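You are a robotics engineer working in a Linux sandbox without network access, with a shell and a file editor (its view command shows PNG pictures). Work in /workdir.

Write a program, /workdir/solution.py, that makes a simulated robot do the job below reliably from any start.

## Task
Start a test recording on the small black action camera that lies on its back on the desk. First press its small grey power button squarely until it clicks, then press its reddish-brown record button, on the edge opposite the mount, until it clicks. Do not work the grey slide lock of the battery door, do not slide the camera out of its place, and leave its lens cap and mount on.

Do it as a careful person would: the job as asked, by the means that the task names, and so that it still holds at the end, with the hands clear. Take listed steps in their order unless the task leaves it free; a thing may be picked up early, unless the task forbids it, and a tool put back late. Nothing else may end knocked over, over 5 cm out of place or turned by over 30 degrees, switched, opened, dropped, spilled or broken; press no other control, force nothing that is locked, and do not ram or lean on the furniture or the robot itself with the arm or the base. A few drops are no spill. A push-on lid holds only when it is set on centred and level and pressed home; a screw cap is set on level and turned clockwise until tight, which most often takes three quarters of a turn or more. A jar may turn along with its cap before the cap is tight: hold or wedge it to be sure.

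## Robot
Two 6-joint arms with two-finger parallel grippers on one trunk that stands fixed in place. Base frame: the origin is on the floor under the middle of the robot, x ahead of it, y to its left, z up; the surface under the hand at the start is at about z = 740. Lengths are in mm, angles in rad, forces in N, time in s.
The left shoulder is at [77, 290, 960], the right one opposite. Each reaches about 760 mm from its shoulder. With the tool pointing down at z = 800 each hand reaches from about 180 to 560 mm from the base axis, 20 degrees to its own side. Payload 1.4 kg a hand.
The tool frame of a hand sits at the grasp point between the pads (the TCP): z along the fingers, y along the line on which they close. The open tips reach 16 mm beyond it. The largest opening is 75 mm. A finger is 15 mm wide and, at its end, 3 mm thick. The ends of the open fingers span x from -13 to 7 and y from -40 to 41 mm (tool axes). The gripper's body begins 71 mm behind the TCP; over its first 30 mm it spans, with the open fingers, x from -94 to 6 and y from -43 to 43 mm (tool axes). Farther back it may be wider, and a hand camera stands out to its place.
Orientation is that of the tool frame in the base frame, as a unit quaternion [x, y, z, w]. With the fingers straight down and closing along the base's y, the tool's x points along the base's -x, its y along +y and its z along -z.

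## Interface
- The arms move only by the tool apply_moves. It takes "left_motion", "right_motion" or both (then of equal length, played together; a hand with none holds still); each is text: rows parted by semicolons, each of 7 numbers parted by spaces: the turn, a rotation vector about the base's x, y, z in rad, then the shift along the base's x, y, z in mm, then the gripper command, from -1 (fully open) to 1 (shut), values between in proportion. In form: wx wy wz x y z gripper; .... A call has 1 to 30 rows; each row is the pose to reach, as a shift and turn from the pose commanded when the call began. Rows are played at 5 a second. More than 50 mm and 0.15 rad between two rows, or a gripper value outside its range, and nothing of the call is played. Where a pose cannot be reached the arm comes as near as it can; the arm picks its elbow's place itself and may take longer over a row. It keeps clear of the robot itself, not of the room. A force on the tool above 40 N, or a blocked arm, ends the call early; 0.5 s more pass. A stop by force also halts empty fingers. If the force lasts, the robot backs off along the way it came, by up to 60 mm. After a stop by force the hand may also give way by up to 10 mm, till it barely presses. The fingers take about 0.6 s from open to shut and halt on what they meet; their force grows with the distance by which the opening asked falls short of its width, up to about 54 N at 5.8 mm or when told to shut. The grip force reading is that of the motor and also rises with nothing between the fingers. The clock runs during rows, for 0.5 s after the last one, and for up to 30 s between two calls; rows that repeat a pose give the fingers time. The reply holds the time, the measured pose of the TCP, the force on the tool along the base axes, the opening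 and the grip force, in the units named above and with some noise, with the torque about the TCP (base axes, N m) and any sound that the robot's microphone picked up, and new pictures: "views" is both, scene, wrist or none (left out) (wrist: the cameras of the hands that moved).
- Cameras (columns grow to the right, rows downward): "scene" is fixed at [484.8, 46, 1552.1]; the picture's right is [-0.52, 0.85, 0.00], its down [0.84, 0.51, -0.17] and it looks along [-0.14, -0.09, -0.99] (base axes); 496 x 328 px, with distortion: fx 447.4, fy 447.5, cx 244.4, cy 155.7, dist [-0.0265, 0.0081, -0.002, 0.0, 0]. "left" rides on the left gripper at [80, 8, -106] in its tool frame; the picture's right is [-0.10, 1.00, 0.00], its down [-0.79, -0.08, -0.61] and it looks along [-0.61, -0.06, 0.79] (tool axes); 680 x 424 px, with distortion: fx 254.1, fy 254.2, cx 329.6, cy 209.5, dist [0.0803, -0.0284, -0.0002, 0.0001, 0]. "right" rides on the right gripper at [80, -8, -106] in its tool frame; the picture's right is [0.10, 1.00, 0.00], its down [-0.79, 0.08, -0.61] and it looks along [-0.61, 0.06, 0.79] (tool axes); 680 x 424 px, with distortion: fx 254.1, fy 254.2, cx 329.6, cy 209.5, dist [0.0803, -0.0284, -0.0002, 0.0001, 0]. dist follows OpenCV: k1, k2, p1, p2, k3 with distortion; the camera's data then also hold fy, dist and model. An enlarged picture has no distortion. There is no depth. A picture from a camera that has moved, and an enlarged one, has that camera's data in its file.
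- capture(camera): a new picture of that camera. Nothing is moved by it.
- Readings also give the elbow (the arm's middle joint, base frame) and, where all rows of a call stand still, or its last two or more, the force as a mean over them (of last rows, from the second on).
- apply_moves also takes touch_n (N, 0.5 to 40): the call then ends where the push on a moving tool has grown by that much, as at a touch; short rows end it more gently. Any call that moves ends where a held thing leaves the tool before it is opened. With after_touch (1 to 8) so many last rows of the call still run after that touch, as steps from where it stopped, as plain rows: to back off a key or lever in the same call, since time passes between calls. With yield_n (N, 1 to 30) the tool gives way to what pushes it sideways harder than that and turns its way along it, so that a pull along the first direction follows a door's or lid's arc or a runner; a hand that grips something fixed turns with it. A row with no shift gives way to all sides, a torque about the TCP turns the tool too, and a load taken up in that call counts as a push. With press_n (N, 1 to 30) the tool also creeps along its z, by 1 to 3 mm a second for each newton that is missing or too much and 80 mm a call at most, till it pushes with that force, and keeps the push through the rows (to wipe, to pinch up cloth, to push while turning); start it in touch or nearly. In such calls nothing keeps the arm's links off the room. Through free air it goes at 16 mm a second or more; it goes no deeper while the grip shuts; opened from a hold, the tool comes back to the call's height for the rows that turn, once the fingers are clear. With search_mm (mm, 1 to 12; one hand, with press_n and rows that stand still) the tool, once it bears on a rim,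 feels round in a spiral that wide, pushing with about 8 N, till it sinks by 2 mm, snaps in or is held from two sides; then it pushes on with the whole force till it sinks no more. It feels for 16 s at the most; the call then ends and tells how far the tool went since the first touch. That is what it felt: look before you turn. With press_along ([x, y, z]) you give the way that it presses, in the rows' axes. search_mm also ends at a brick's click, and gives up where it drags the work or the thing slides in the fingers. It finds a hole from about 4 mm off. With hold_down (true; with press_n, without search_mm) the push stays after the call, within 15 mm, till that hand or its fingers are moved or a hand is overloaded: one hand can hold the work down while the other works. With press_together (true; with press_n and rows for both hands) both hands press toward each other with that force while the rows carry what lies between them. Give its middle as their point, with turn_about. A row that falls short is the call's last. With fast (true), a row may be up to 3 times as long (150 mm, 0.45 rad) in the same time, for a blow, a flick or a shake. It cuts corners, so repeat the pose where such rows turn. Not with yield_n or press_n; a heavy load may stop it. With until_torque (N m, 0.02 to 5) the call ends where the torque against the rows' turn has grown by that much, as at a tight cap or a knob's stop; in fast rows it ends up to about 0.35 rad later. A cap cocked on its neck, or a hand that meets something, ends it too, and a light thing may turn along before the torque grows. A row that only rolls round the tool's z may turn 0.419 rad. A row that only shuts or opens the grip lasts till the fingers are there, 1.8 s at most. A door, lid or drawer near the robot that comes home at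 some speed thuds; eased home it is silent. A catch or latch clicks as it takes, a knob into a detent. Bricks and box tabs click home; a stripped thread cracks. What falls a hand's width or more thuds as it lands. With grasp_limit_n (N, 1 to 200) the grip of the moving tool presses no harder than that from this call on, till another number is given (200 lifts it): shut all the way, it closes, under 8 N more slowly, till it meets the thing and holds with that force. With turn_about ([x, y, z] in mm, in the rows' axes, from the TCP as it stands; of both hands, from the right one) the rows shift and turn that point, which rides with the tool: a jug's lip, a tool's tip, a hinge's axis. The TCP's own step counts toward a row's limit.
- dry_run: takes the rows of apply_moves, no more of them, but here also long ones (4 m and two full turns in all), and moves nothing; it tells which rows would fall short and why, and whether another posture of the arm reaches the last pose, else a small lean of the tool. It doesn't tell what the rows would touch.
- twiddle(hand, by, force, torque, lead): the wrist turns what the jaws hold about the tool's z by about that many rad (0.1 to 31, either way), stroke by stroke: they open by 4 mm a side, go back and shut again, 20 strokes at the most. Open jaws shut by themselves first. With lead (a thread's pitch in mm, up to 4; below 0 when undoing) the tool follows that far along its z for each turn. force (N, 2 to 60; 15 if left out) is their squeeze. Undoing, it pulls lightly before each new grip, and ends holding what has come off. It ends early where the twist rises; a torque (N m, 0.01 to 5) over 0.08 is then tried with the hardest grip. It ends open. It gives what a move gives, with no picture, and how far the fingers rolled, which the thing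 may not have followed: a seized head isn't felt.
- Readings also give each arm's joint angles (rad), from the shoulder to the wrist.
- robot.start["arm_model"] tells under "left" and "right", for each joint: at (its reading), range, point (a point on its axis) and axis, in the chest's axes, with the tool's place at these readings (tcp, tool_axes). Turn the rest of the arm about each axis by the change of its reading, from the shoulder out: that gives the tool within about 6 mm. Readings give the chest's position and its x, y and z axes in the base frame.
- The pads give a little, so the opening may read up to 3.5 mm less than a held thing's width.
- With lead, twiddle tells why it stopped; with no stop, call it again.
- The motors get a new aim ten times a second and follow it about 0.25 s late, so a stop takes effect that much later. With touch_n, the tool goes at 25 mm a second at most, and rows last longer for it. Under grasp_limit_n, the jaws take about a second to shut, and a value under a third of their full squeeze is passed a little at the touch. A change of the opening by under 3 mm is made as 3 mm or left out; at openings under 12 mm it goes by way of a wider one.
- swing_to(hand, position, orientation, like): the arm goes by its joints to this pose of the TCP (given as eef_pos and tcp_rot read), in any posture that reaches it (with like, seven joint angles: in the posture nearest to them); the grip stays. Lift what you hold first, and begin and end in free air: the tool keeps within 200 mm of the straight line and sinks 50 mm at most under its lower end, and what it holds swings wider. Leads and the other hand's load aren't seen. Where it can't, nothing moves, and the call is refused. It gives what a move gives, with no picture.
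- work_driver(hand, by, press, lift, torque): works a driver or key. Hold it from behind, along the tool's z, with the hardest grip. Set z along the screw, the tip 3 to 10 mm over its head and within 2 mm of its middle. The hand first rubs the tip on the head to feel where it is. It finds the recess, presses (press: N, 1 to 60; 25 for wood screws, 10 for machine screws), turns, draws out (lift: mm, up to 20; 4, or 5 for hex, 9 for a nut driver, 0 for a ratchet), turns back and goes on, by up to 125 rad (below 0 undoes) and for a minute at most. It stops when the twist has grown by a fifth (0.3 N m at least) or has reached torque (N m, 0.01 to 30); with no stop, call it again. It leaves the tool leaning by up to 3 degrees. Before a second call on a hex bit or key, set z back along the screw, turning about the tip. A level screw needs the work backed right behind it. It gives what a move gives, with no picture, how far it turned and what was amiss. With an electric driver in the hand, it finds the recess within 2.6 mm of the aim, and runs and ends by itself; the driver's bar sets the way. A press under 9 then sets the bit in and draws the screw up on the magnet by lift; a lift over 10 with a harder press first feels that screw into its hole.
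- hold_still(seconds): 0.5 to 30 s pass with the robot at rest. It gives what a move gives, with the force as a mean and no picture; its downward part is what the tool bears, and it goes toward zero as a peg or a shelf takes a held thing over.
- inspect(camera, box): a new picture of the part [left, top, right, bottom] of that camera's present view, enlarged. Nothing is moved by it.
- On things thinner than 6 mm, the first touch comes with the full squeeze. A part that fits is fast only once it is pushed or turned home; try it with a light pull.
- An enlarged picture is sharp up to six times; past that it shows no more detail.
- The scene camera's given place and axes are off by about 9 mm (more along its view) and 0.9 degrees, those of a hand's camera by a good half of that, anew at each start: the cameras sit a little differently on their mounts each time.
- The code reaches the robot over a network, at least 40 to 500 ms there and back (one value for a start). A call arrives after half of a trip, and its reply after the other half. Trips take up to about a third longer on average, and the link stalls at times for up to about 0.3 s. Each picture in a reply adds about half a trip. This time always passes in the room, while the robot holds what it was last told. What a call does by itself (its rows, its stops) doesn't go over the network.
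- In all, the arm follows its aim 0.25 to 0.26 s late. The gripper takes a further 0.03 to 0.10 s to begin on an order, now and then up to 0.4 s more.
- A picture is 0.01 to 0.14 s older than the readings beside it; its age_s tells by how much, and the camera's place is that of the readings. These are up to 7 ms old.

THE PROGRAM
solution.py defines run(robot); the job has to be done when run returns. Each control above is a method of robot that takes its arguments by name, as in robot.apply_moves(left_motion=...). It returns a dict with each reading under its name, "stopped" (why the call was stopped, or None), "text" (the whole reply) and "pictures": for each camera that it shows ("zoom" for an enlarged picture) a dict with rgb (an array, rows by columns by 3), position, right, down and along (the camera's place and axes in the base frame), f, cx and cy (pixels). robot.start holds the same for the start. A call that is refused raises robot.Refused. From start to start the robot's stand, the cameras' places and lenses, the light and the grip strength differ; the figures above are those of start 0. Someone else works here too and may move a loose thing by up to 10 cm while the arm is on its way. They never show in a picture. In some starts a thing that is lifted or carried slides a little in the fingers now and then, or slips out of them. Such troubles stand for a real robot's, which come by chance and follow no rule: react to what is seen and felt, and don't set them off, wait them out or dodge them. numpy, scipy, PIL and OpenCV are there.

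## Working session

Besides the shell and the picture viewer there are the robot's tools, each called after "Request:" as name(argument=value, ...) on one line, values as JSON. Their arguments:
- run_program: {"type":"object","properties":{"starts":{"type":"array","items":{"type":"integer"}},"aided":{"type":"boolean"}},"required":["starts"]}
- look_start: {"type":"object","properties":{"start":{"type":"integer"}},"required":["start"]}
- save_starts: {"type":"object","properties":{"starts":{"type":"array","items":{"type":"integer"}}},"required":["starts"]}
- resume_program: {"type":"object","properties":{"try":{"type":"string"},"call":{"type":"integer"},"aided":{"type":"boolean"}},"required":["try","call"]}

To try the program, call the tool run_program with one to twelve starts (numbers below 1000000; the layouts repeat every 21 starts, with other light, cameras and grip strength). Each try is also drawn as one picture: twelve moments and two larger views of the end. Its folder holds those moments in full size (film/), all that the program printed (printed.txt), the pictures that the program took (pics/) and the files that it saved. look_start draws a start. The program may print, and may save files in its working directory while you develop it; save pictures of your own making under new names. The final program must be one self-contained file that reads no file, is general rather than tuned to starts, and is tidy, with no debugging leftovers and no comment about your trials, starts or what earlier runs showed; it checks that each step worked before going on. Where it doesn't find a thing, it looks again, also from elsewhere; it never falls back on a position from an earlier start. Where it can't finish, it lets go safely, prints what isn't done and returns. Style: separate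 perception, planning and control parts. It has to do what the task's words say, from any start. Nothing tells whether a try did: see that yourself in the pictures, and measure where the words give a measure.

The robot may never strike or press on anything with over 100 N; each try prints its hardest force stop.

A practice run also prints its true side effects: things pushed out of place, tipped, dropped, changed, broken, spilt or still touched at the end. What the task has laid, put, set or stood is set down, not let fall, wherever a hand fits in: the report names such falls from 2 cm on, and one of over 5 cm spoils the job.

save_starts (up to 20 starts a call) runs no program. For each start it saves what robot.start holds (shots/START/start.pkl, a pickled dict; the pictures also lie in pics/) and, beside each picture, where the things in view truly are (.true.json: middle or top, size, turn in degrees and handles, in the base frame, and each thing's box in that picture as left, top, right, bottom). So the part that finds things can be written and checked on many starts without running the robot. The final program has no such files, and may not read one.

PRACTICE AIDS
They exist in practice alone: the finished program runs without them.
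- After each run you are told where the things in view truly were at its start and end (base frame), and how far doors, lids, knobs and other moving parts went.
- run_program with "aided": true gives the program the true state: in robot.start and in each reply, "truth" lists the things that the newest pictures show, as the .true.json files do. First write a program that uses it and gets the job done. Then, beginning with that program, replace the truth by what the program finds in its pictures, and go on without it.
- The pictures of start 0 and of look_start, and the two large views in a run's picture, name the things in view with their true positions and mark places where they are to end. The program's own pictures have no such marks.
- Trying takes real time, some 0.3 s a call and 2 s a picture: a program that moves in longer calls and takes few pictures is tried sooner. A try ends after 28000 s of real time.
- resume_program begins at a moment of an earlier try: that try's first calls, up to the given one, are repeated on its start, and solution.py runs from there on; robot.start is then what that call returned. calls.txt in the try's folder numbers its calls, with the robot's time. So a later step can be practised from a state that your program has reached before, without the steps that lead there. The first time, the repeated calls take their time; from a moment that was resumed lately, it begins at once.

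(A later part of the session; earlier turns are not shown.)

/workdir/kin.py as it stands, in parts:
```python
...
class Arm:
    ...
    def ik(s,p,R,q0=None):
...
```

Request:
run_program(starts=[1,2], aided=true)

```text
start 1: the program ran to its end; ended at 161 s after 140 calls; force stops 0; side effects: none; picture: runs/006_start1/film.png
truly, at the start (base frame, mm): camera power button middle [570.0, 92.0, 768.0], slid to -0.0 (shut 0.0, open 1.0); camera record button middle [565.0, 59.0, 752.0], slid to -0.0 (shut 0.0, open 1.0); black lens cap middle [533.0, 76.0, 771.0], turned -3.0 degrees; fitted adhesive base middle [552.0, 138.0, 758.0], turned -6.0 degrees; mount buckle middle [553.0, 131.0, 757.0], turned to 0.0 degrees (shut 0.0, open 50.0); tilting camera mount middle [551.0, 116.0, 756.0], turned -3.0 degrees; action camera middle [549.0, 84.0, 757.0], turned -3.0 degrees; mount thumb screw middle [574.0, 118.0, 757.0], turned to 0.0 degrees (shut 0.0, open 180.0); blue storage case zip middle [685.0, 157.0, 766.0], slid to 104.0 (shut 104.0, open 0.0); black storage case zip middle [620.0, -195.0, 767.0], slid to 0.0 (shut 104.0, open 0.0); parcel scale tare button middle [634.0, 415.0, 759.0], slid to -0.0 (shut 0.0, open 2.0); blue storage case lid middle [754.0, 204.0, 799.0], turned to -0.0 degrees (shut 0.0, open 180.0); blue storage case middle [753.0, 204.0, 758.0], turned -94.0 degrees; housing buckle middle [695.0, -81.0, 757.0], turned to 0.0 degrees (shut 0.0, open -50.0); housing thumb screw middle [700.0, -55.0, 757.0], turned to 0.0 degrees (shut 0.0, open 180.0); housing latch middle [731.0, -19.0, 754.0], turned to -0.0 degrees (shut 0.0, open 80.0)
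truly, at the end (base frame, mm): camera power button middle [570.0, 92.0, 768.0], slid to -0.0 (shut 0.0, open 1.0); black lens cap middle [533.0, 76.0, 771.0], turned -3.0 degrees; action camera middle [549.0, 84.0, 757.0], turned -3.0 degrees; tilting camera mount middle [551.0, 116.0, 756.0], turned -3.0 degrees; mount thumb screw middle [574.0, 118.0, 757.0], turned to 0.0 degrees (shut 0.0, open 180.0); mount buckle middle [553.0, 131.0, 757.0], turned to 0.0 degrees (shut 0.0, open 50.0); fitted adhesive base middle [552.0, 138.0, 758.0], turned -6.0 degrees; blue storage case zip middle [685.0, 157.0, 766.0], slid to 104.0 (shut 104.0, open 0.0); housing thumb screw middle [700.0, -55.0, 757.0], turned to 0.0 degrees (shut 0.0, open 180.0); housing latch middle [731.0, -19.0, 754.0], turned to -0.0 degrees (shut 0.0, open 80.0); housing buckle middle [695.0, -81.0, 757.0], turned to 0.0 degrees (shut 0.0, open -50.0); blue storage case lid middle [754.0, 204.0, 799.0], turned to -0.0 degrees (shut 0.0, open 180.0); blue storage case middle [753.0, 204.0, 758.0], turned -94.0 degrees; clear dive housing middle [732.0, -62.0, 764.0], turned -78.0 degrees; grey lens cloth middle [728.0, -72.0, 741.0], its own corners [[678.0, -3.0, 741.0], [672.0, -136.0, 743.0], [777.0, -141.0, 742.0], [784.0, -7.0, 741.0]], 100% lying open; clear cloth sleeve middle [728.0, -67.0, 741.0]
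truly, parts that move: camera power button slides from 0 (shut) to 1 (open) mm: -0 at the start, -0 to -0 on the way, -0 at the end; camera record button slides from 0 (shut) to 1 (open) mm: -0 at the start, -0 to -0 on the way, -0 at the end; mount buckle turns from 0 (shut) to 50 (open) degrees: 0 at the start, 0 to 0 on the way, 0 at the end; mount thumb screw turns from 0 (shut) to 180 (open) degrees: 0 at the start, 0 to 0 on the way, 0 at the end; blue storage case zip slides from 104 (shut) to 0 (open) mm: 104 at the start, 104 to 104 on the way, 104 at the end; black storage case zip slides from 104 (shut) to 0 (open) mm: 0 at the start, 0 to 0 on the way, 0 at the end; parcel scale tare button slides from 0 (shut) to 2 (open) mm: -0 at the start, -0 to -0 on the way, -0 at the end; blue storage case lid turns from 0 (shut) to 180 (open) degrees: -0 at the start, -0 to -0 on the way, -0 at the end
time: 161.1
left_eef_pos: [543.8, 80.4, 795.9]
left_tcp_rot: [0.032, 0.956, -0.015, 0.292]
left_contact_force: [2.1, -1.7, -1.9]
left_torque: [0.01, 0.02, 0.05]
left_width: 75.0
left_finger_force: 0.0
left_joint angles: [0.464, 0.833, 0.0, 1.461, 0.29, 1.778, 0.337]
left_elbow: [252.1, 204.1, 1138.2]
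right_eef_pos: [320.2, -88.2, 936.0]
right_tcp_rot: [-0.003, 1.0, -0.005, -0.003]
right_contact_force: [0.8, 0.7, 0.8]
right_torque: [-0.01, -0.03, -0.02]
right_width: 75.0
right_finger_force: 0.1
right_joint angles: [0.613, 0.398, 0.0, 1.52, 1.234, 1.576, 0.606]
right_elbow: [160.0, -230.0, 1203.1]
left joints allow a turn about the tool's z of: [2.443, -1.745]
chest position: [-0.1, 0.0, 960.0]
chest axes: [[1.0, 0.0, 0.0], [0.0, 1.0, 0.0], [0.0, 0.0, 1.0]]

start 2: the program ran to its end; ended at 137 s after 140 calls; force stops 0; side effects: none; picture: runs/006_start2/film.png
truly, at the start (base frame, mm): black lens cap middle [533.0, 26.0, 771.0], turned -3.0 degrees; black storage case zip middle [620.0, -245.0, 767.0], slid to 0.0 (shut 104.0, open 0.0); action camera middle [549.0, 34.0, 757.0], turned -3.0 degrees; fitted adhesive base middle [552.0, 88.0, 758.0], turned -6.0 degrees; mount buckle middle [553.0, 81.0, 757.0], turned to 0.0 degrees (shut 0.0, open 50.0); tilting camera mount middle [551.0, 66.0, 756.0], turned -3.0 degrees; mount thumb screw middle [574.0, 68.0, 757.0], turned to 0.0 degrees (shut 0.0, open 180.0); housing buckle middle [695.0, -131.0, 757.0], turned to 0.0 degrees (shut 0.0, open -50.0); housing thumb screw middle [700.0, -105.0, 757.0], turned to 0.0 degrees (shut 0.0, open 180.0); black storage case middle [693.0, -284.0, 758.0], turned -80.0 degrees; contents leaflet middle [714.0, -227.0, 740.0], its own corners [[662.0, -189.0, 740.0], [661.0, -263.0, 740.0], [766.0, -264.0, 740.0], [767.0, -190.0, 741.0]], 100% lying open; steel pin middle [701.0, -322.0, 747.0], turned -70.0 degrees; grey lens cloth middle [728.0, -122.0, 741.0], its own corners [[678.0, -53.0, 741.0], [672.0, -186.0, 743.0], [777.0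, -191.0, 742.0], [784.0, -57.0, 741.0]], 100% lying open; clear cloth sleeve middle [728.0, -117.0, 741.0]; clear dive housing middle [732.0, -112.0, 764.0], turned -78.0 degrees; housing latch middle [731.0, -69.0, 754.0], turned to -0.0 degrees (shut 0.0, open 80.0)
truly, at the end (base frame, mm): black lens cap middle [533.0, 26.0, 771.0], turned -3.0 degrees; action camera middle [549.0, 34.0, 757.0], turned -3.0 degrees; tilting camera mount middle [551.0, 66.0, 756.0], turned -3.0 degrees; mount thumb screw middle [574.0, 68.0, 757.0], turned to 0.0 degrees (shut 0.0, open 180.0); mount buckle middle [553.0, 81.0, 757.0], turned to 0.0 degrees (shut 0.0, open 50.0); fitted adhesive base middle [552.0, 88.0, 758.0], turned -6.0 degrees; blue storage case zip middle [685.0, 107.0, 766.0], slid to 104.0 (shut 104.0, open 0.0); housing thumb screw middle [700.0, -105.0, 757.0], turned to 0.0 degrees (shut 0.0, open 180.0); housing latch middle [731.0, -69.0, 754.0], turned to -0.0 degrees (shut 0.0, open 80.0); housing buckle middle [695.0, -131.0, 757.0], turned to 0.0 degrees (shut 0.0, open -50.0); clear dive housing middle [732.0, -112.0, 764.0], turned -78.0 degrees; grey lens cloth middle [728.0, -122.0, 741.0], its own corners [[678.0, -53.0, 741.0], [672.0, -186.0, 743.0], [777.0, -191.0, 742.0], [784.0, -57.0, 741.0]], 100% lying open; clear cloth sleeve middle [728.0, -117.0, 741.0]; blue storage case lid middle [754.0, 154.0, 799.0], turned to -0.0 degrees (shut 0.0, open 180.0); housing back door middle [740.0, -110.0, 743.0], turned to -0.0 degrees (shut 0.0, open 150.0); blue storage case middle [753.0, 154.0, 758.0], turned -94.0 degrees
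truly, parts that move: black storage case zip slides from 104 (shut) to 0 (open) mm: 0 at the start, 0 to 0 on the way, 0 at the end; mount buckle turns from 0 (shut) to 50 (open) degrees: 0 at the start, 0 to 0 on the way, 0 at the end; mount thumb screw turns from 0 (shut) to 180 (open) degrees: 0 at the start, 0 to 0 on the way, 0 at the end; housing buckle turns from 0 (shut) to -50 (open) degrees: 0 at the start, 0 to 0 on the way, 0 at the end; housing thumb screw turns from 0 (shut) to 180 (open) degrees: 0 at the start, 0 to 0 on the way, 0 at the end; housing latch turns from 0 (shut) to 80 (open) degrees: -0 at the start, -0 to -0 on the way, -0 at the end; blue storage case zip slides from 104 (shut) to 0 (open) mm: 104 at the start, 104 to 104 on the way, 104 at the end; blue storage case lid turns from 0 (shut) to 180 (open) degrees: -0 at the start, -0 to -0 on the way, -0 at the end
time: 137.4
left_eef_pos: [546.0, 29.5, 797.1]
left_tcp_rot: [0.029, 0.954, -0.018, 0.297]
left_contact_force: [6.1, -2.6, -0.8]
left_torque: [-0.03, 0.09, -0.02]
left_width: 75.0
left_finger_force: 0.1
left_joint angles: [0.553, 0.927, 0.0, 1.278, 0.386, 1.829, 0.419]
left_elbow: [256.9, 179.0, 1118.1]
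right_eef_pos: [350.9, -174.5, 936.3]
right_tcp_rot: [-0.002, 1.0, 0.002, -0.005]
right_contact_force: [0.5, -0.4, -0.6]
right_torque: [0.01, -0.03, -0.04]
right_width: 75.0
right_finger_force: 0.0
right_joint angles: [0.356, 0.346, 0.0, 1.593, 1.211, 1.564, 0.353]
right_elbow: [162.9, -262.0, 1208.0]
left joints allow a turn about the tool's z of: [2.443, -1.571]
chest position: [-0.1, -0.1, 959.9]
chest axes: [[1.0, 0.0, 0.0], [0.0, 1.0, 0.0], [0.0, 0.0, 1.0]]
```

```bash
cd /workdir; python3 -c "import matplotlib; print(matplotlib.__version__)"; cat > an1.py <<'E'
from kin import *
import sys
np.set_printoptions(suppress=True,linewidth=200,precision=1)
for s in (1,):
    m,rec=pickle.load(open(f'runs/006_start{s}/rec.pkl','rb'))
    A=Arm(m['left'])
    for i,r in enumerate(rec[:76]):
        qc,_=A.ik(r['cp'],r['cR'],r['q']);qm,_=A.ik(r['p'],r['R'],r['q'])
        print(i,r['cp'],r['p']-r['cp'],np.round(1000*(qm-qc))[A.free],np.round(1000*qm)[A.free],r['f'])
E
python3 an1.py
```

```text
0 [554.  84. 817.] [-0.7  1.8  4.4] [ -5. -14.   7.   5.  -8.   5.] [ 443.  838. 1324.  455. 1769.  346.] [-5.1, 3.0, 0.0]
1 [554.  84. 817.] [-0.6  1.8  4.4] [ -5. -14.   7.   5.  -8.   5.] [ 443.  838. 1324.  455. 1769.  346.] [-5.0, 3.0, 1.8]
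2 [554.  84. 817.] [-0.6  1.7  4.4] [ -5. -14.   6.   5.  -8.   5.] [ 444.  839. 1323.  455. 1769.  346.] [-5.5, 2.1, 1.0]
3 [554.  84. 817.] [-0.6  1.7  4.4] [ -5. -14.   6.   5.  -8.   5.] [ 444.  839. 1323.  455. 1769.  346.] [-5.2, 2.3, -0.3]
4 [554.  84. 815.] [-1.1  1.5  3.9] [ -5. -13.   7.   6.  -8.   4.] [ 444.  842. 1326.  450. 1768.  345.] [-7.6, 3.6, 0.9]
5 [554.  84. 813.] [0.4 0.9 6.4] [ -5. -14.  -1.  10.  -9.   6.] [ 444.  845. 1322.  448. 1768.  347.] [-2.8, 1.7, 0.9]
6 [554.  84. 811.] [0.4 0.9 5.3] [ -5. -12.   1.   7.  -9.   4.] [ 444.  849. 1326.  439. 1768.  345.] [1.1, 0.2, 0.1]
7 [554.  84. 809.] [ 1.9 -0.6  7. ] [ -3. -12.  -4.   5.  -8.   4.] [ 445.  853. 1324.  431. 1769.  345.] [-0.2, 1.4, 1.5]
8 [554.  84. 807.] [ 2.1 -0.6  7.7] [ -3. -13.  -6.   8.  -8.   4.] [ 445.  855. 1324.  428. 1769.  345.] [-5.5, 4.2, 1.3]
9 [554.  84. 805.] [ 2.7 -0.9  8.4] [ -4. -13.  -7.   7.  -9.   6.] [ 445.  858. 1326.  422. 1768.  347.] [0.4, -0.3, 1.4]
10 [554.  84. 803.] [ 2.7 -0.9  8. ] [ -3. -12.  -8.   7.  -6.   6.] [ 446.  862. 1328.  416. 1770.  347.] [0.3, 0.1, 1.6]
11 [554.  84. 801.] [ 1.5 -0.3  7.9] [ -3. -16.  -1.   6.  -7.   6.] [ 445.  862. 1337.  409. 1769.  347.] [0.7, -0.4, 2.0]
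12 [554.  84. 803.] [ 1.5 -0.2  5.8] [ -4. -11.  -1.   3.  -8.   6.] [ 445.  863. 1334.  412. 1768.  347.] [-2.3, 1.8, 1.0]
13 [554.  84. 805.] [ 1.4 -0.5  4.1] [ -3. -10.   4.  -5.  -7.   6.] [ 446.  861. 1337.  410. 1770.  347.] [-1.7, 0.7, -0.1]
14 [554.  84. 807.] [1.  0.1 1.4] [ -4.  -5.   5.  -7. -10.   4.] [ 444.  863. 1335.  414. 1767.  345.] [-2.6, 2.2, -0.3]
15 [554.  84. 809.] [ 0.2  0.4 -0.6] [-3. -1.  4. -5. -7.  5.] [ 445.  864. 1332.  421. 1770.  346.] [-6.5, 2.9, 0.2]
16 [554.  84. 811.] [-0.4  0.6 -2.3] [-4.  1.  8. -9. -8.  5.] [ 445.  862. 1333.  424. 1769.  346.] [2.7, -1.7, -1.2]
17 [554.  84. 813.] [-1.5  1.1 -4.5] [-3.  4. 10. -8. -6.  4.] [ 446.  862. 1332.  430. 1771.  345.] [-3.1, 0.5, -1.3]
18 [554.  84. 815.] [-2.7  1.  -7. ] [-2.  8. 10. -7. -8.  6.] [ 446.  863. 1330.  437. 1769.  347.] [-0.5, 1.0, -1.8]
19 [554.  84. 817.] [-2.8  1.2 -8.2] [-2. 10. 12. -9. -6.  6.] [ 447.  862. 1329.  441. 1771.  346.] [-0.9, 0.5, -1.5]
20 [554.  84. 819.] [-1.9  0.9 -7.8] [ -3.  11.   9. -10.  -8.   5.] [ 446.  860. 1323.  446. 1769.  346.] [1.3, -0.3, -1.8]
21 [554.  84. 821.] [ -3.2   1.4 -10.2] [-2. 16.  7. -4. -7.  4.] [ 446.  862. 1317.  458. 1769.  345.] [0.2, 1.0, -2.3]
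22 [554.  84. 823.] [ -3.7   1.6 -11.9] [-2. 17. 12. -9. -5.  6.] [ 447.  860. 1319.  459. 1772.  347.] [0.2, 0.6, -3.2]
23 [554.  84. 825.] [ -3.4   1.4 -12.2] [-2. 19. 10. -8. -5.  7.] [ 447.  859. 1314.  465. 1772.  347.] [0.4, 0.5, -3.1]
24 [554.  84. 827.] [ -3.2   2.  -11.6] [-3. 17. 10. -7. -5.  5.] [ 446.  855. 1311.  472. 1772.  346.] [-4.0, 2.6, -2.7]
25 [554.  84. 829.] [ -3.9   2.  -12.7] [ -3.  17.  15. -11.  -8.   4.] [ 446.  852. 1313.  475. 1768.  345.] [-0.3, -0.3, -2.6]
26 [554.  84. 831.] [ -2.5   1.2 -11.2] [-3. 19.  4. -5. -7.  4.] [ 446.  852. 1299.  487. 1769.  345.] [6.0, -3.3, -1.6]
27 [554.  84. 833.] [ -2.7   1.5 -11.8] [-3. 21.  3. -3. -6.  4.] [ 446.  851. 1294.  495. 1770.  345.] [3.0, -0.7, -2.5]
28 [554.  84. 831.] [ -2.7   1.4 -10.2] [-2. 19. -0.  2. -6.  4.] [ 446.  851. 1294.  494. 1771.  345.] [1.5, -1.2, -1.4]
29 [554.  84. 829.] [-2.7  1.3 -8.2] [-2. 17. -4.  9. -6.  4.] [ 446.  852. 1294.  495. 1771.  345.] [2.2, -1.6, -0.5]
30 [554.  84. 827.] [-2.4  1.2 -6.1] [-3. 13. -5. 11. -7.  4.] [ 446.  850. 1296.  491. 1769.  345.] [2.6, -0.7, -0.6]
31 [554.  84. 825.] [-0.9  0.5 -4. ] [-2. 10. -5.  6. -6.  5.] [ 446.  850. 1299.  480. 1771.  346.] [2.6, -0.6, 0.0]
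32 [554.  84. 823.] [-1.1  0.7 -3. ] [-3.  6. -3.  7. -8.  5.] [ 446.  850. 1304.  474. 1769.  346.] [-0.9, 0.2, -0.2]
33 [554.  84. 821.] [ 0.   0.1 -0.5] [-2.  5. -9. 10. -6.  4.] [ 446.  851. 1302.  472. 1771.  345.] [2.1, -0.8, 1.1]
34 [554.  84. 819.] [ 0.  -0.1  0.6] [-2.  2. -8. 10. -5.  5.] [ 447.  851. 1306.  466. 1772.  346.] [2.7, -1.9, 0.1]
35 [554.  84. 817.] [ 0.7 -0.3  2.4] [-3. -2. -6.  7. -7.  6.] [ 446.  850. 1311.  456. 1770.  347.] [2.9, -1.3, 0.5]
36 [552.  84. 817.] [ 0.2  0.5 -0.7] [ -4.   6. -10.  11. -10.   2.] [ 446.  851. 1320.  455. 1768.  344.] [2.5, -1.1, 0.3]
37 [550.  84. 817.] [ 0.6  0.5 -2.9] [ -4.  11. -11.   7.  -8.   1.] [ 448.  849. 1332.  446. 1771.  346.] [5.8, -2.5, -0.2]
38 [548.  84. 817.] [-1.8  2.2 -8.1] [ -5.  18.  -6.   8. -10.  -0.] [ 449.  849. 1350.  441. 1769.  346.] [6.7, -2.1, -0.3]
39 [546.  84. 817.] [-1.2  1.7 -7.6] [-5. 18. -8.  7. -9. -2.] [ 451.  842. 1360.  435. 1771.  345.] [5.9, -2.3, -0.4]
40 [544.  84. 817.] [-1.5  1.9 -8. ] [-5. 16. -2.  1. -9. -4.] [ 453.  833. 1379.  424. 1772.  345.] [6.5, -3.6, -1.0]
41 [542.  84. 817.] [-2.   1.9 -7.4] [-3. 14. -1.  3. -7. -3.] [ 456.  825. 1393.  420. 1775.  347.] [8.2, -3.3, -1.4]
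42 [540.  84. 817.] [-1.7  1.5 -7.4] [-3. 18. -8.  9. -8. -3.] [ 458.  821. 1398.  421. 1775.  349.] [5.4, -3.1, -0.8]
43 [538.  84. 817.] [-1.6  2.2 -7.6] [-5. 17. -6.  7. -8. -4.] [ 458.  814. 1412.  414. 1776.  350.] [5.4, -1.0, -1.8]
44 [540.  84. 817.] [-3.7  2.1 -7.9] [-3. 11.  7.  1. -8. -4.] [ 459.  814. 1413.  413. 1775.  348.] [1.1, -0.3, -1.1]
45 [542.  84. 817.] [-2.9  1.1 -5. ] [-1.  5.  7.  1. -6. -2.] [ 458.  816. 1400.  418. 1776.  349.] [-2.2, 1.5, -1.3]
46 [544.  84. 817.] [-1.2 -0.2 -0.6] [-1. -3.  7. -4. -7. -1.] [ 457.  814. 1388.  419. 1774.  348.] [-4.5, 3.0, -0.6]
47 [546.  84. 817.] [-0.9 -0.5  1.9] [-1. -8.  8. -3. -7.  1.] [ 455.  816. 1376.  425. 1774.  348.] [-10.6, 4.2, -0.2]
48 [548.  84. 817.] [-0.6 -1.2  3.8] [  1. -14.  13.  -9.  -6.   1.] [ 455.  817. 1368.  424. 1774.  347.] [-7.3, 4.1, 0.5]
49 [550.  84. 817.] [ 0.1 -1.8  4.1] [  1. -12.   9.  -8.  -4.   4.] [ 454.  826. 1352.  430. 1775.  348.] [-9.9, 3.9, 0.6]
50 [552.  84. 817.] [-0.6 -2.1  3.7] [  3. -14.  13. -11.  -3.   5.] [ 453.  831. 1343.  433. 1774.  347.] [-5.7, 1.6, 0.2]
51 [554.  84. 817.] [-1.  -2.7  4.9] [  5. -15.  11.  -6.  -0.   8.] [ 453.  837. 1327.  444. 1777.  349.] [-9.4, 4.7, 1.3]
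52 [556.  84. 817.] [-0.4 -2.2  4.2] [  3. -13.  10.  -7.  -1.   7.] [ 450.  847. 1313.  448. 1775.  346.] [-5.7, 2.7, 0.9]
53 [558.  84. 817.] [-0.8 -2.6  4.9] [  4. -15.  10.  -6.  -0.   8.] [ 449.  852. 1300.  456. 1775.  346.] [-9.8, 5.0, 1.1]
54 [560.  84. 817.] [-0.4 -2.4  4.3] [  4. -14.  12. -10.   1.   9.] [ 447.  860. 1289.  457. 1775.  345.] [-6.3, 2.7, 0.0]
55 [562.  84. 817.] [ 0.3 -1.7  5. ] [  3. -13.   8.  -6.   2.   7.] [ 444.  869. 1270.  467. 1775.  342.] [-6.5, 3.3, 1.0]
56 [564.  84. 817.] [ 0.  -2.5  4.9] [  4. -13.   7.  -6.   3.   9.] [ 444.  877. 1256.  474. 1775.  342.] [-6.5, 2.8, -0.4]
57 [566.  84. 817.] [ 0.  -1.8  4.7] [  3. -14.  10.  -8.   2.   8.] [ 441.  883. 1244.  478. 1774.  339.] [-6.6, 1.5, 0.6]
58 [568.  84. 817.] [-0.2 -1.9  5.3] [  3. -15.  10.  -6.   2.   8.] [ 440.  889. 1230.  486. 1773.  338.] [-5.8, 1.4, 0.0]
59 [570.  84. 817.] [ 0.  -0.7  4.8] [  2. -16.  14. -10.   3.   4.] [ 437.  897. 1219.  489. 1773.  333.] [-6.5, 2.3, 0.3]
60 [568.  84. 817.] [ 2.3 -1.1  5. ] [ 0. -6. -5. -1.  2.  3.] [ 437.  898. 1215.  491. 1773.  333.] [1.3, 0.2, 0.5]
61 [566.  84. 817.] [ 1.1 -0.3  1.9] [-0. -1. -5.  2.  1.  3.] [ 438.  896. 1229.  488. 1772.  335.] [2.0, -1.1, 1.3]
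62 [564.  84. 817.] [-0.4  0.7 -2.7] [-0.  9. -7.  8.  2.  2.] [ 439.  898. 1241.  487. 1774.  336.] [3.3, -1.8, -0.4]
63 [562.  84. 817.] [ 0.1  0.7 -4.3] [ -1.  15. -13.  10.   3.   2.] [ 441.  897. 1249.  483. 1776.  337.] [4.4, -2.1, -0.9]
64 [560.  84. 817.] [-1.7  2.5 -8.3] [-3. 19. -8. 10. -1. -2.] [ 440.  893. 1268.  477. 1773.  334.] [5.2, -4.0, -1.6]
65 [558.  84. 817.] [-1.6  2.4 -8. ] [ -2.  20. -12.  14.   1.   0.] [ 443.  887. 1278.  475. 1776.  338.] [8.3, -3.5, -1.4]
66 [556.  84. 817.] [-0.8  2.8 -8.4] [ -4.  22. -13.  11.  -2.  -5.] [ 442.  881. 1291.  467. 1773.  334.] [6.4, -2.5, 0.0]
67 [554.  84. 817.] [-1.1  3.3 -7.9] [-5. 17. -5.  5. -4. -6.] [ 443.  869. 1312.  455. 1773.  335.] [6.6, -1.9, -0.8]
68 [554.  82. 817.] [-1.9  2.9 -7.8] [-4. 15. -1.  4. -3. -5.] [ 448.  871. 1309.  458. 1775.  339.] [5.7, -2.2, -0.8]
69 [554.  80. 817.] [-2.7  3.5 -7.9] [-4. 11.  7.  0. -4. -5.] [ 452.  870. 1310.  458. 1777.  342.] [-0.8, 0.5, -1.7]
70 [554.  78. 817.] [-1.9  2.1 -6. ] [-4.  7.  8. -5. -7. -4.] [ 456.  870. 1304.  456. 1776.  346.] [-2.2, 1.1, -1.8]
71 [554.  76. 817.] [-0.2  2.1 -3.3] [-5.  5.  2. -2. -8. -6.] [ 458.  872. 1291.  463. 1776.  347.] [-2.1, 1.0, -0.3]
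72 [554.  74. 817.] [ 0.   2.1 -1.5] [-5. -1.  8. -6. -7. -5.] [ 461.  870. 1289.  463. 1778.  352.] [-4.5, 2.1, -0.8]
73 [554.  72. 817.] [-0.4  1.7 -0.5] [-5. -5. 12. -9. -9. -6.] [ 466.  869. 1287.  464. 1779.  354.] [-4.5, 2.9, -0.5]
74 [554.  70. 817.] [0.1 1.1 1.5] [ -4.  -8.   9.  -6. -10.  -6.] [ 470.  871. 1276.  472. 1780.  357.] [-5.7, 3.3, 0.2]
75 [554.  68. 817.] [0.2 0.6 3.5] [ -3. -11.   8.  -3.  -7.  -4.] [ 474.  872. 1267.  479. 1784.  363.] [-4.0, 3.0, -0.4]Traceback (most recent call last):
  File "<string>", line 1, in <module>
    import matplotlib; print(matplotlib.__version__)
    ^^^^^^^^^^^^^^^^^
ModuleNotFoundError: No module named 'matplotlib'
```

```bash
cd /workdir; cat > arm.py <<'E'
import numpy as np, pickle
from scipy.spatial.transform import Rotation
def turn(v): return Rotation.from_rotvec(v).as_matrix()
def rotvec(m): return Rotation.from_matrix(m).as_rotvec()
def unit(v): return np.asarray(v,float)/np.linalg.norm(v)
def tool(z,x):
    z=unit(z);x=unit(np.array(x,float)-z*(np.array(x,float)@z));return np.c_[x,np.cross(z,x),z]
class Kin:
    def __init__(s,m,chest):
        rng=np.array(m['range']);s.free=np.flatnonzero(rng[:,1]>rng[:,0])
        s.lo,s.hi=rng[s.free].T;s.at=np.array(m['at'])[s.free];s.pt=np.array(m['point'])[s.free]+chest
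        s.ax=np.array([unit(a) for a in np.array(m['axis'])[s.free]]);s.tcp=np.array(m['tcp'])+chest
        s.R=Rotation.from_matrix(np.array(m['tool_axes']).T).as_matrix()
    def fk(s,q):
        R=np.eye(3);t=np.zeros(3);pts=[];axs=[]
        for M,p,a in zip(turn(s.ax*(q-s.at)[:,None]),s.pt,s.ax):
            pts.append(R@p+t);axs.append(R@a);t=t+R@(p-M@p);R=R@M
        p=R@s.tcp+t;axs=np.array(axs)
        return p,R@s.R,np.vstack([np.cross(axs,p-np.array(pts)).T,axs.T])
    def ik(s,p,R,q):
        W=np.array([1,1,1,200,200,200.])
        for _ in range(40):
            pp,RR,J=s.fk(q);e=W*np.r_[p-pp,rotvec(R@RR.T)]
            if np.linalg.norm(e)<.05: return q
            J=W[:,None]*J;d=np.linalg.solve(J.T@J+25*np.eye(6),J.T@e)
            q=np.clip(q+d*min(1,.4/np.abs(d).max()),s.lo,s.hi)
        return None
BAND=np.array([4,14,8,6,6,5])*1e-3
SAG=np.array([0,-2,0,0,0,0])*1e-3
class Arm:
    def __init__(s,robot,h):
        s.r=robot;s.h=h;s.last=robot.start;s.k=Kin(robot.start['arm_model'][h],np.array(robot.start['chest position']));s.g=-1
        s.cp,s.cR=s.pose();s.hist=[]
    def pose(s): return np.array(s.last[s.h+'_eef_pos']),Rotation.from_quat(s.last[s.h+'_tcp_rot']).as_matrix()
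    def q(s): return np.array(s.last[s.h+'_joint angles'])[s.k.free]
    def send(s,p,R,hold=0,step=25,**kw):
        d=p-s.cp;w=rotvec(R@s.cR.T)
        n=int(max(np.linalg.norm(d)/step,np.linalg.norm(w)/0.12))+1
        rows=[list(w*k/n)+list(d*k/n)+[s.g] for k in range(1,n+1)];rows+=[rows[-1]]*hold
        s.last=s.r.apply_moves(**{s.h+'_motion':';'.join(' '.join('%.5f'%v for v in x) for x in rows)},**kw)
        s.cp,s.cR=np.array(p),np.array(R)
        ex=[l for l in s.last['text'].split('\n') if not l.startswith(('left_','right_','chest','time','left joints','right joints'))]
        if ex or s.last['stopped']: print('   !!',s.last['stopped'],ex)
        s.hist.append(dict(cp=s.cp,cR=s.cR,p=s.pose()[0],R=s.pose()[1],q=s.q(),f=s.last[s.h+'_contact_force'],tq=s.last[s.h+'_torque']))
    def step(s,p,R):
        p0,R0=s.pose();J=s.k.fk(s.q())[2]
        dq=np.linalg.solve(J,np.r_[p-p0,rotvec(R@R0.T)])
        lead=np.linalg.solve(J,np.r_[s.cp-p0,rotvec(s.cR@R0.T)])-SAG
        sg=np.sign(dq);new=sg*np.clip(lead*sg,BAND,2*BAND)
        new=np.where(np.abs(dq)*np.linalg.norm(J[:3],axis=0)>.3,new,np.clip(lead,-BAND/2,BAND/2))
        t=J@(new+SAG)
        s.send(p+t[:3],turn(t[3:])@R,hold=1)
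    def settle(s,p,R,tol=1.,n=6):
        es=[]
        for i in range(n):
            s.step(p,R);e=s.pose()[0]-p;es.append(round(float(np.linalg.norm(e)),1))
            if es[-1]<tol:break
        print('settle',es)
    def zoom(s,c,half,cam=None,pic=None):
        cam=cam or s.h
        r=s.r.capture(camera=cam);p=r['pictures'][cam]
        H,W=p['rgb'].shape[:2]
        q=np.array(c)-p['position'];u=p['cx']+p['f']*(q@p['right'])/(q@p['along']);v=p['cy']+p['f']*(q@p['down'])/(q@p['along'])
        a=min(p['f']*half/(q@p['along']),W/2);b=a*H/W
        u=np.clip(u,a,W-a);v=np.clip(v,b,H-b)
        box=[int(max(0,u-a)),int(max(0,v-b)),int(min(W,u+a)),int(min(H,v+b))]
        z=s.r.inspect(camera=cam,box=box)
        return dict(cam=cam,box=box,full=p,zoom=z['pictures']['zoom'],pose=s.pose(),width=s.last[s.h+'_width'],truth={t['name']:t for t in r.get('truth',[])},q=s.q())
E
cat > main.py <<'E'
def run(robot):
    th={t['name']:t for t in robot.start['truth']}
    c=np.array(th['action camera']['centre'])
    Ro=turn([0,0,np.radians(-3)])@turn([np.radians(4),0,0]);O=c+[0,-.7,9]
    A=Arm(robot,'left');log=[]
    def shot(tag,c,half,**k):
        d=A.zoom(c,half,**k);d['tag']=tag;log.append(d)
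    def fing():
        p,R=A.pose();shot('finger',p+R@[0,0,5],55)
    shot('scene',[520,40,765],230,cam='scene');shot('scene',O,110,cam='scene')
    fing()
    tip=np.array([7,0,16.])
    B=O+Ro@[20.6,9.9,2]
    az=unit(np.r_[B[:2]-[60,300],0])
    def best(B,mk,rng,lift):
        for t in rng:
            R=mk(np.radians(t));q=A.k.ik(B+[0,0,lift]-R@tip,R,A.q())
            if q is not None and q[2]>.7 and min((q-A.k.lo).min(),(A.k.hi-q).min())>.1: print('tilt',t,q);return R
    R=best(B,lambda t:tool(az*np.sin(t)-[0,0,np.cos(t)],turn([0,0,np.radians(-80)])@az),range(0,50,2),70)
    A.send(B+[0,0,90]-R@tip,R,hold=2);fing()
    shot('power',O,130)
    A.settle(B+[0,0,60]-R@tip,R);shot('power',O,80)
    A.g=1;A.send(A.cp,A.cR,hold=5);p,_=A.pose();shot('finger',p+R@[0,0,5],40)
    A.settle(B+[0,0,40]-R@tip,R);shot('power',O,70)
    A.settle(B+[0,0,25]-R@tip,R);shot('power',O,60)
    A.send(B+[0,0,70]-R@tip,R)
    B=O+Ro@[18,0,-10]
    R=best(B,lambda t:Ro@tool([np.sin(t),0,-np.cos(t)],[-1,0,0]),range(20,50,2),60)
    A.g=-.5
    A.send(B+[0,0,80]-R@tip,R,hold=2);fing();shot('pinch',O,80)
    A.settle(B+[0,0,55]-R@tip,R);shot('pinch',O,70)
    A.settle(B+[0,0,38]-R@tip,R);shot('pinch',O,60)
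    A.send(B+[-100,50,150]-R@tip,R)
    pickle.dump((robot.start['arm_model'],log,A.hist,O,Ro),open('log.pkl','wb'))
E
cat arm.py main.py > solution.py
```

```text
(no output)
```

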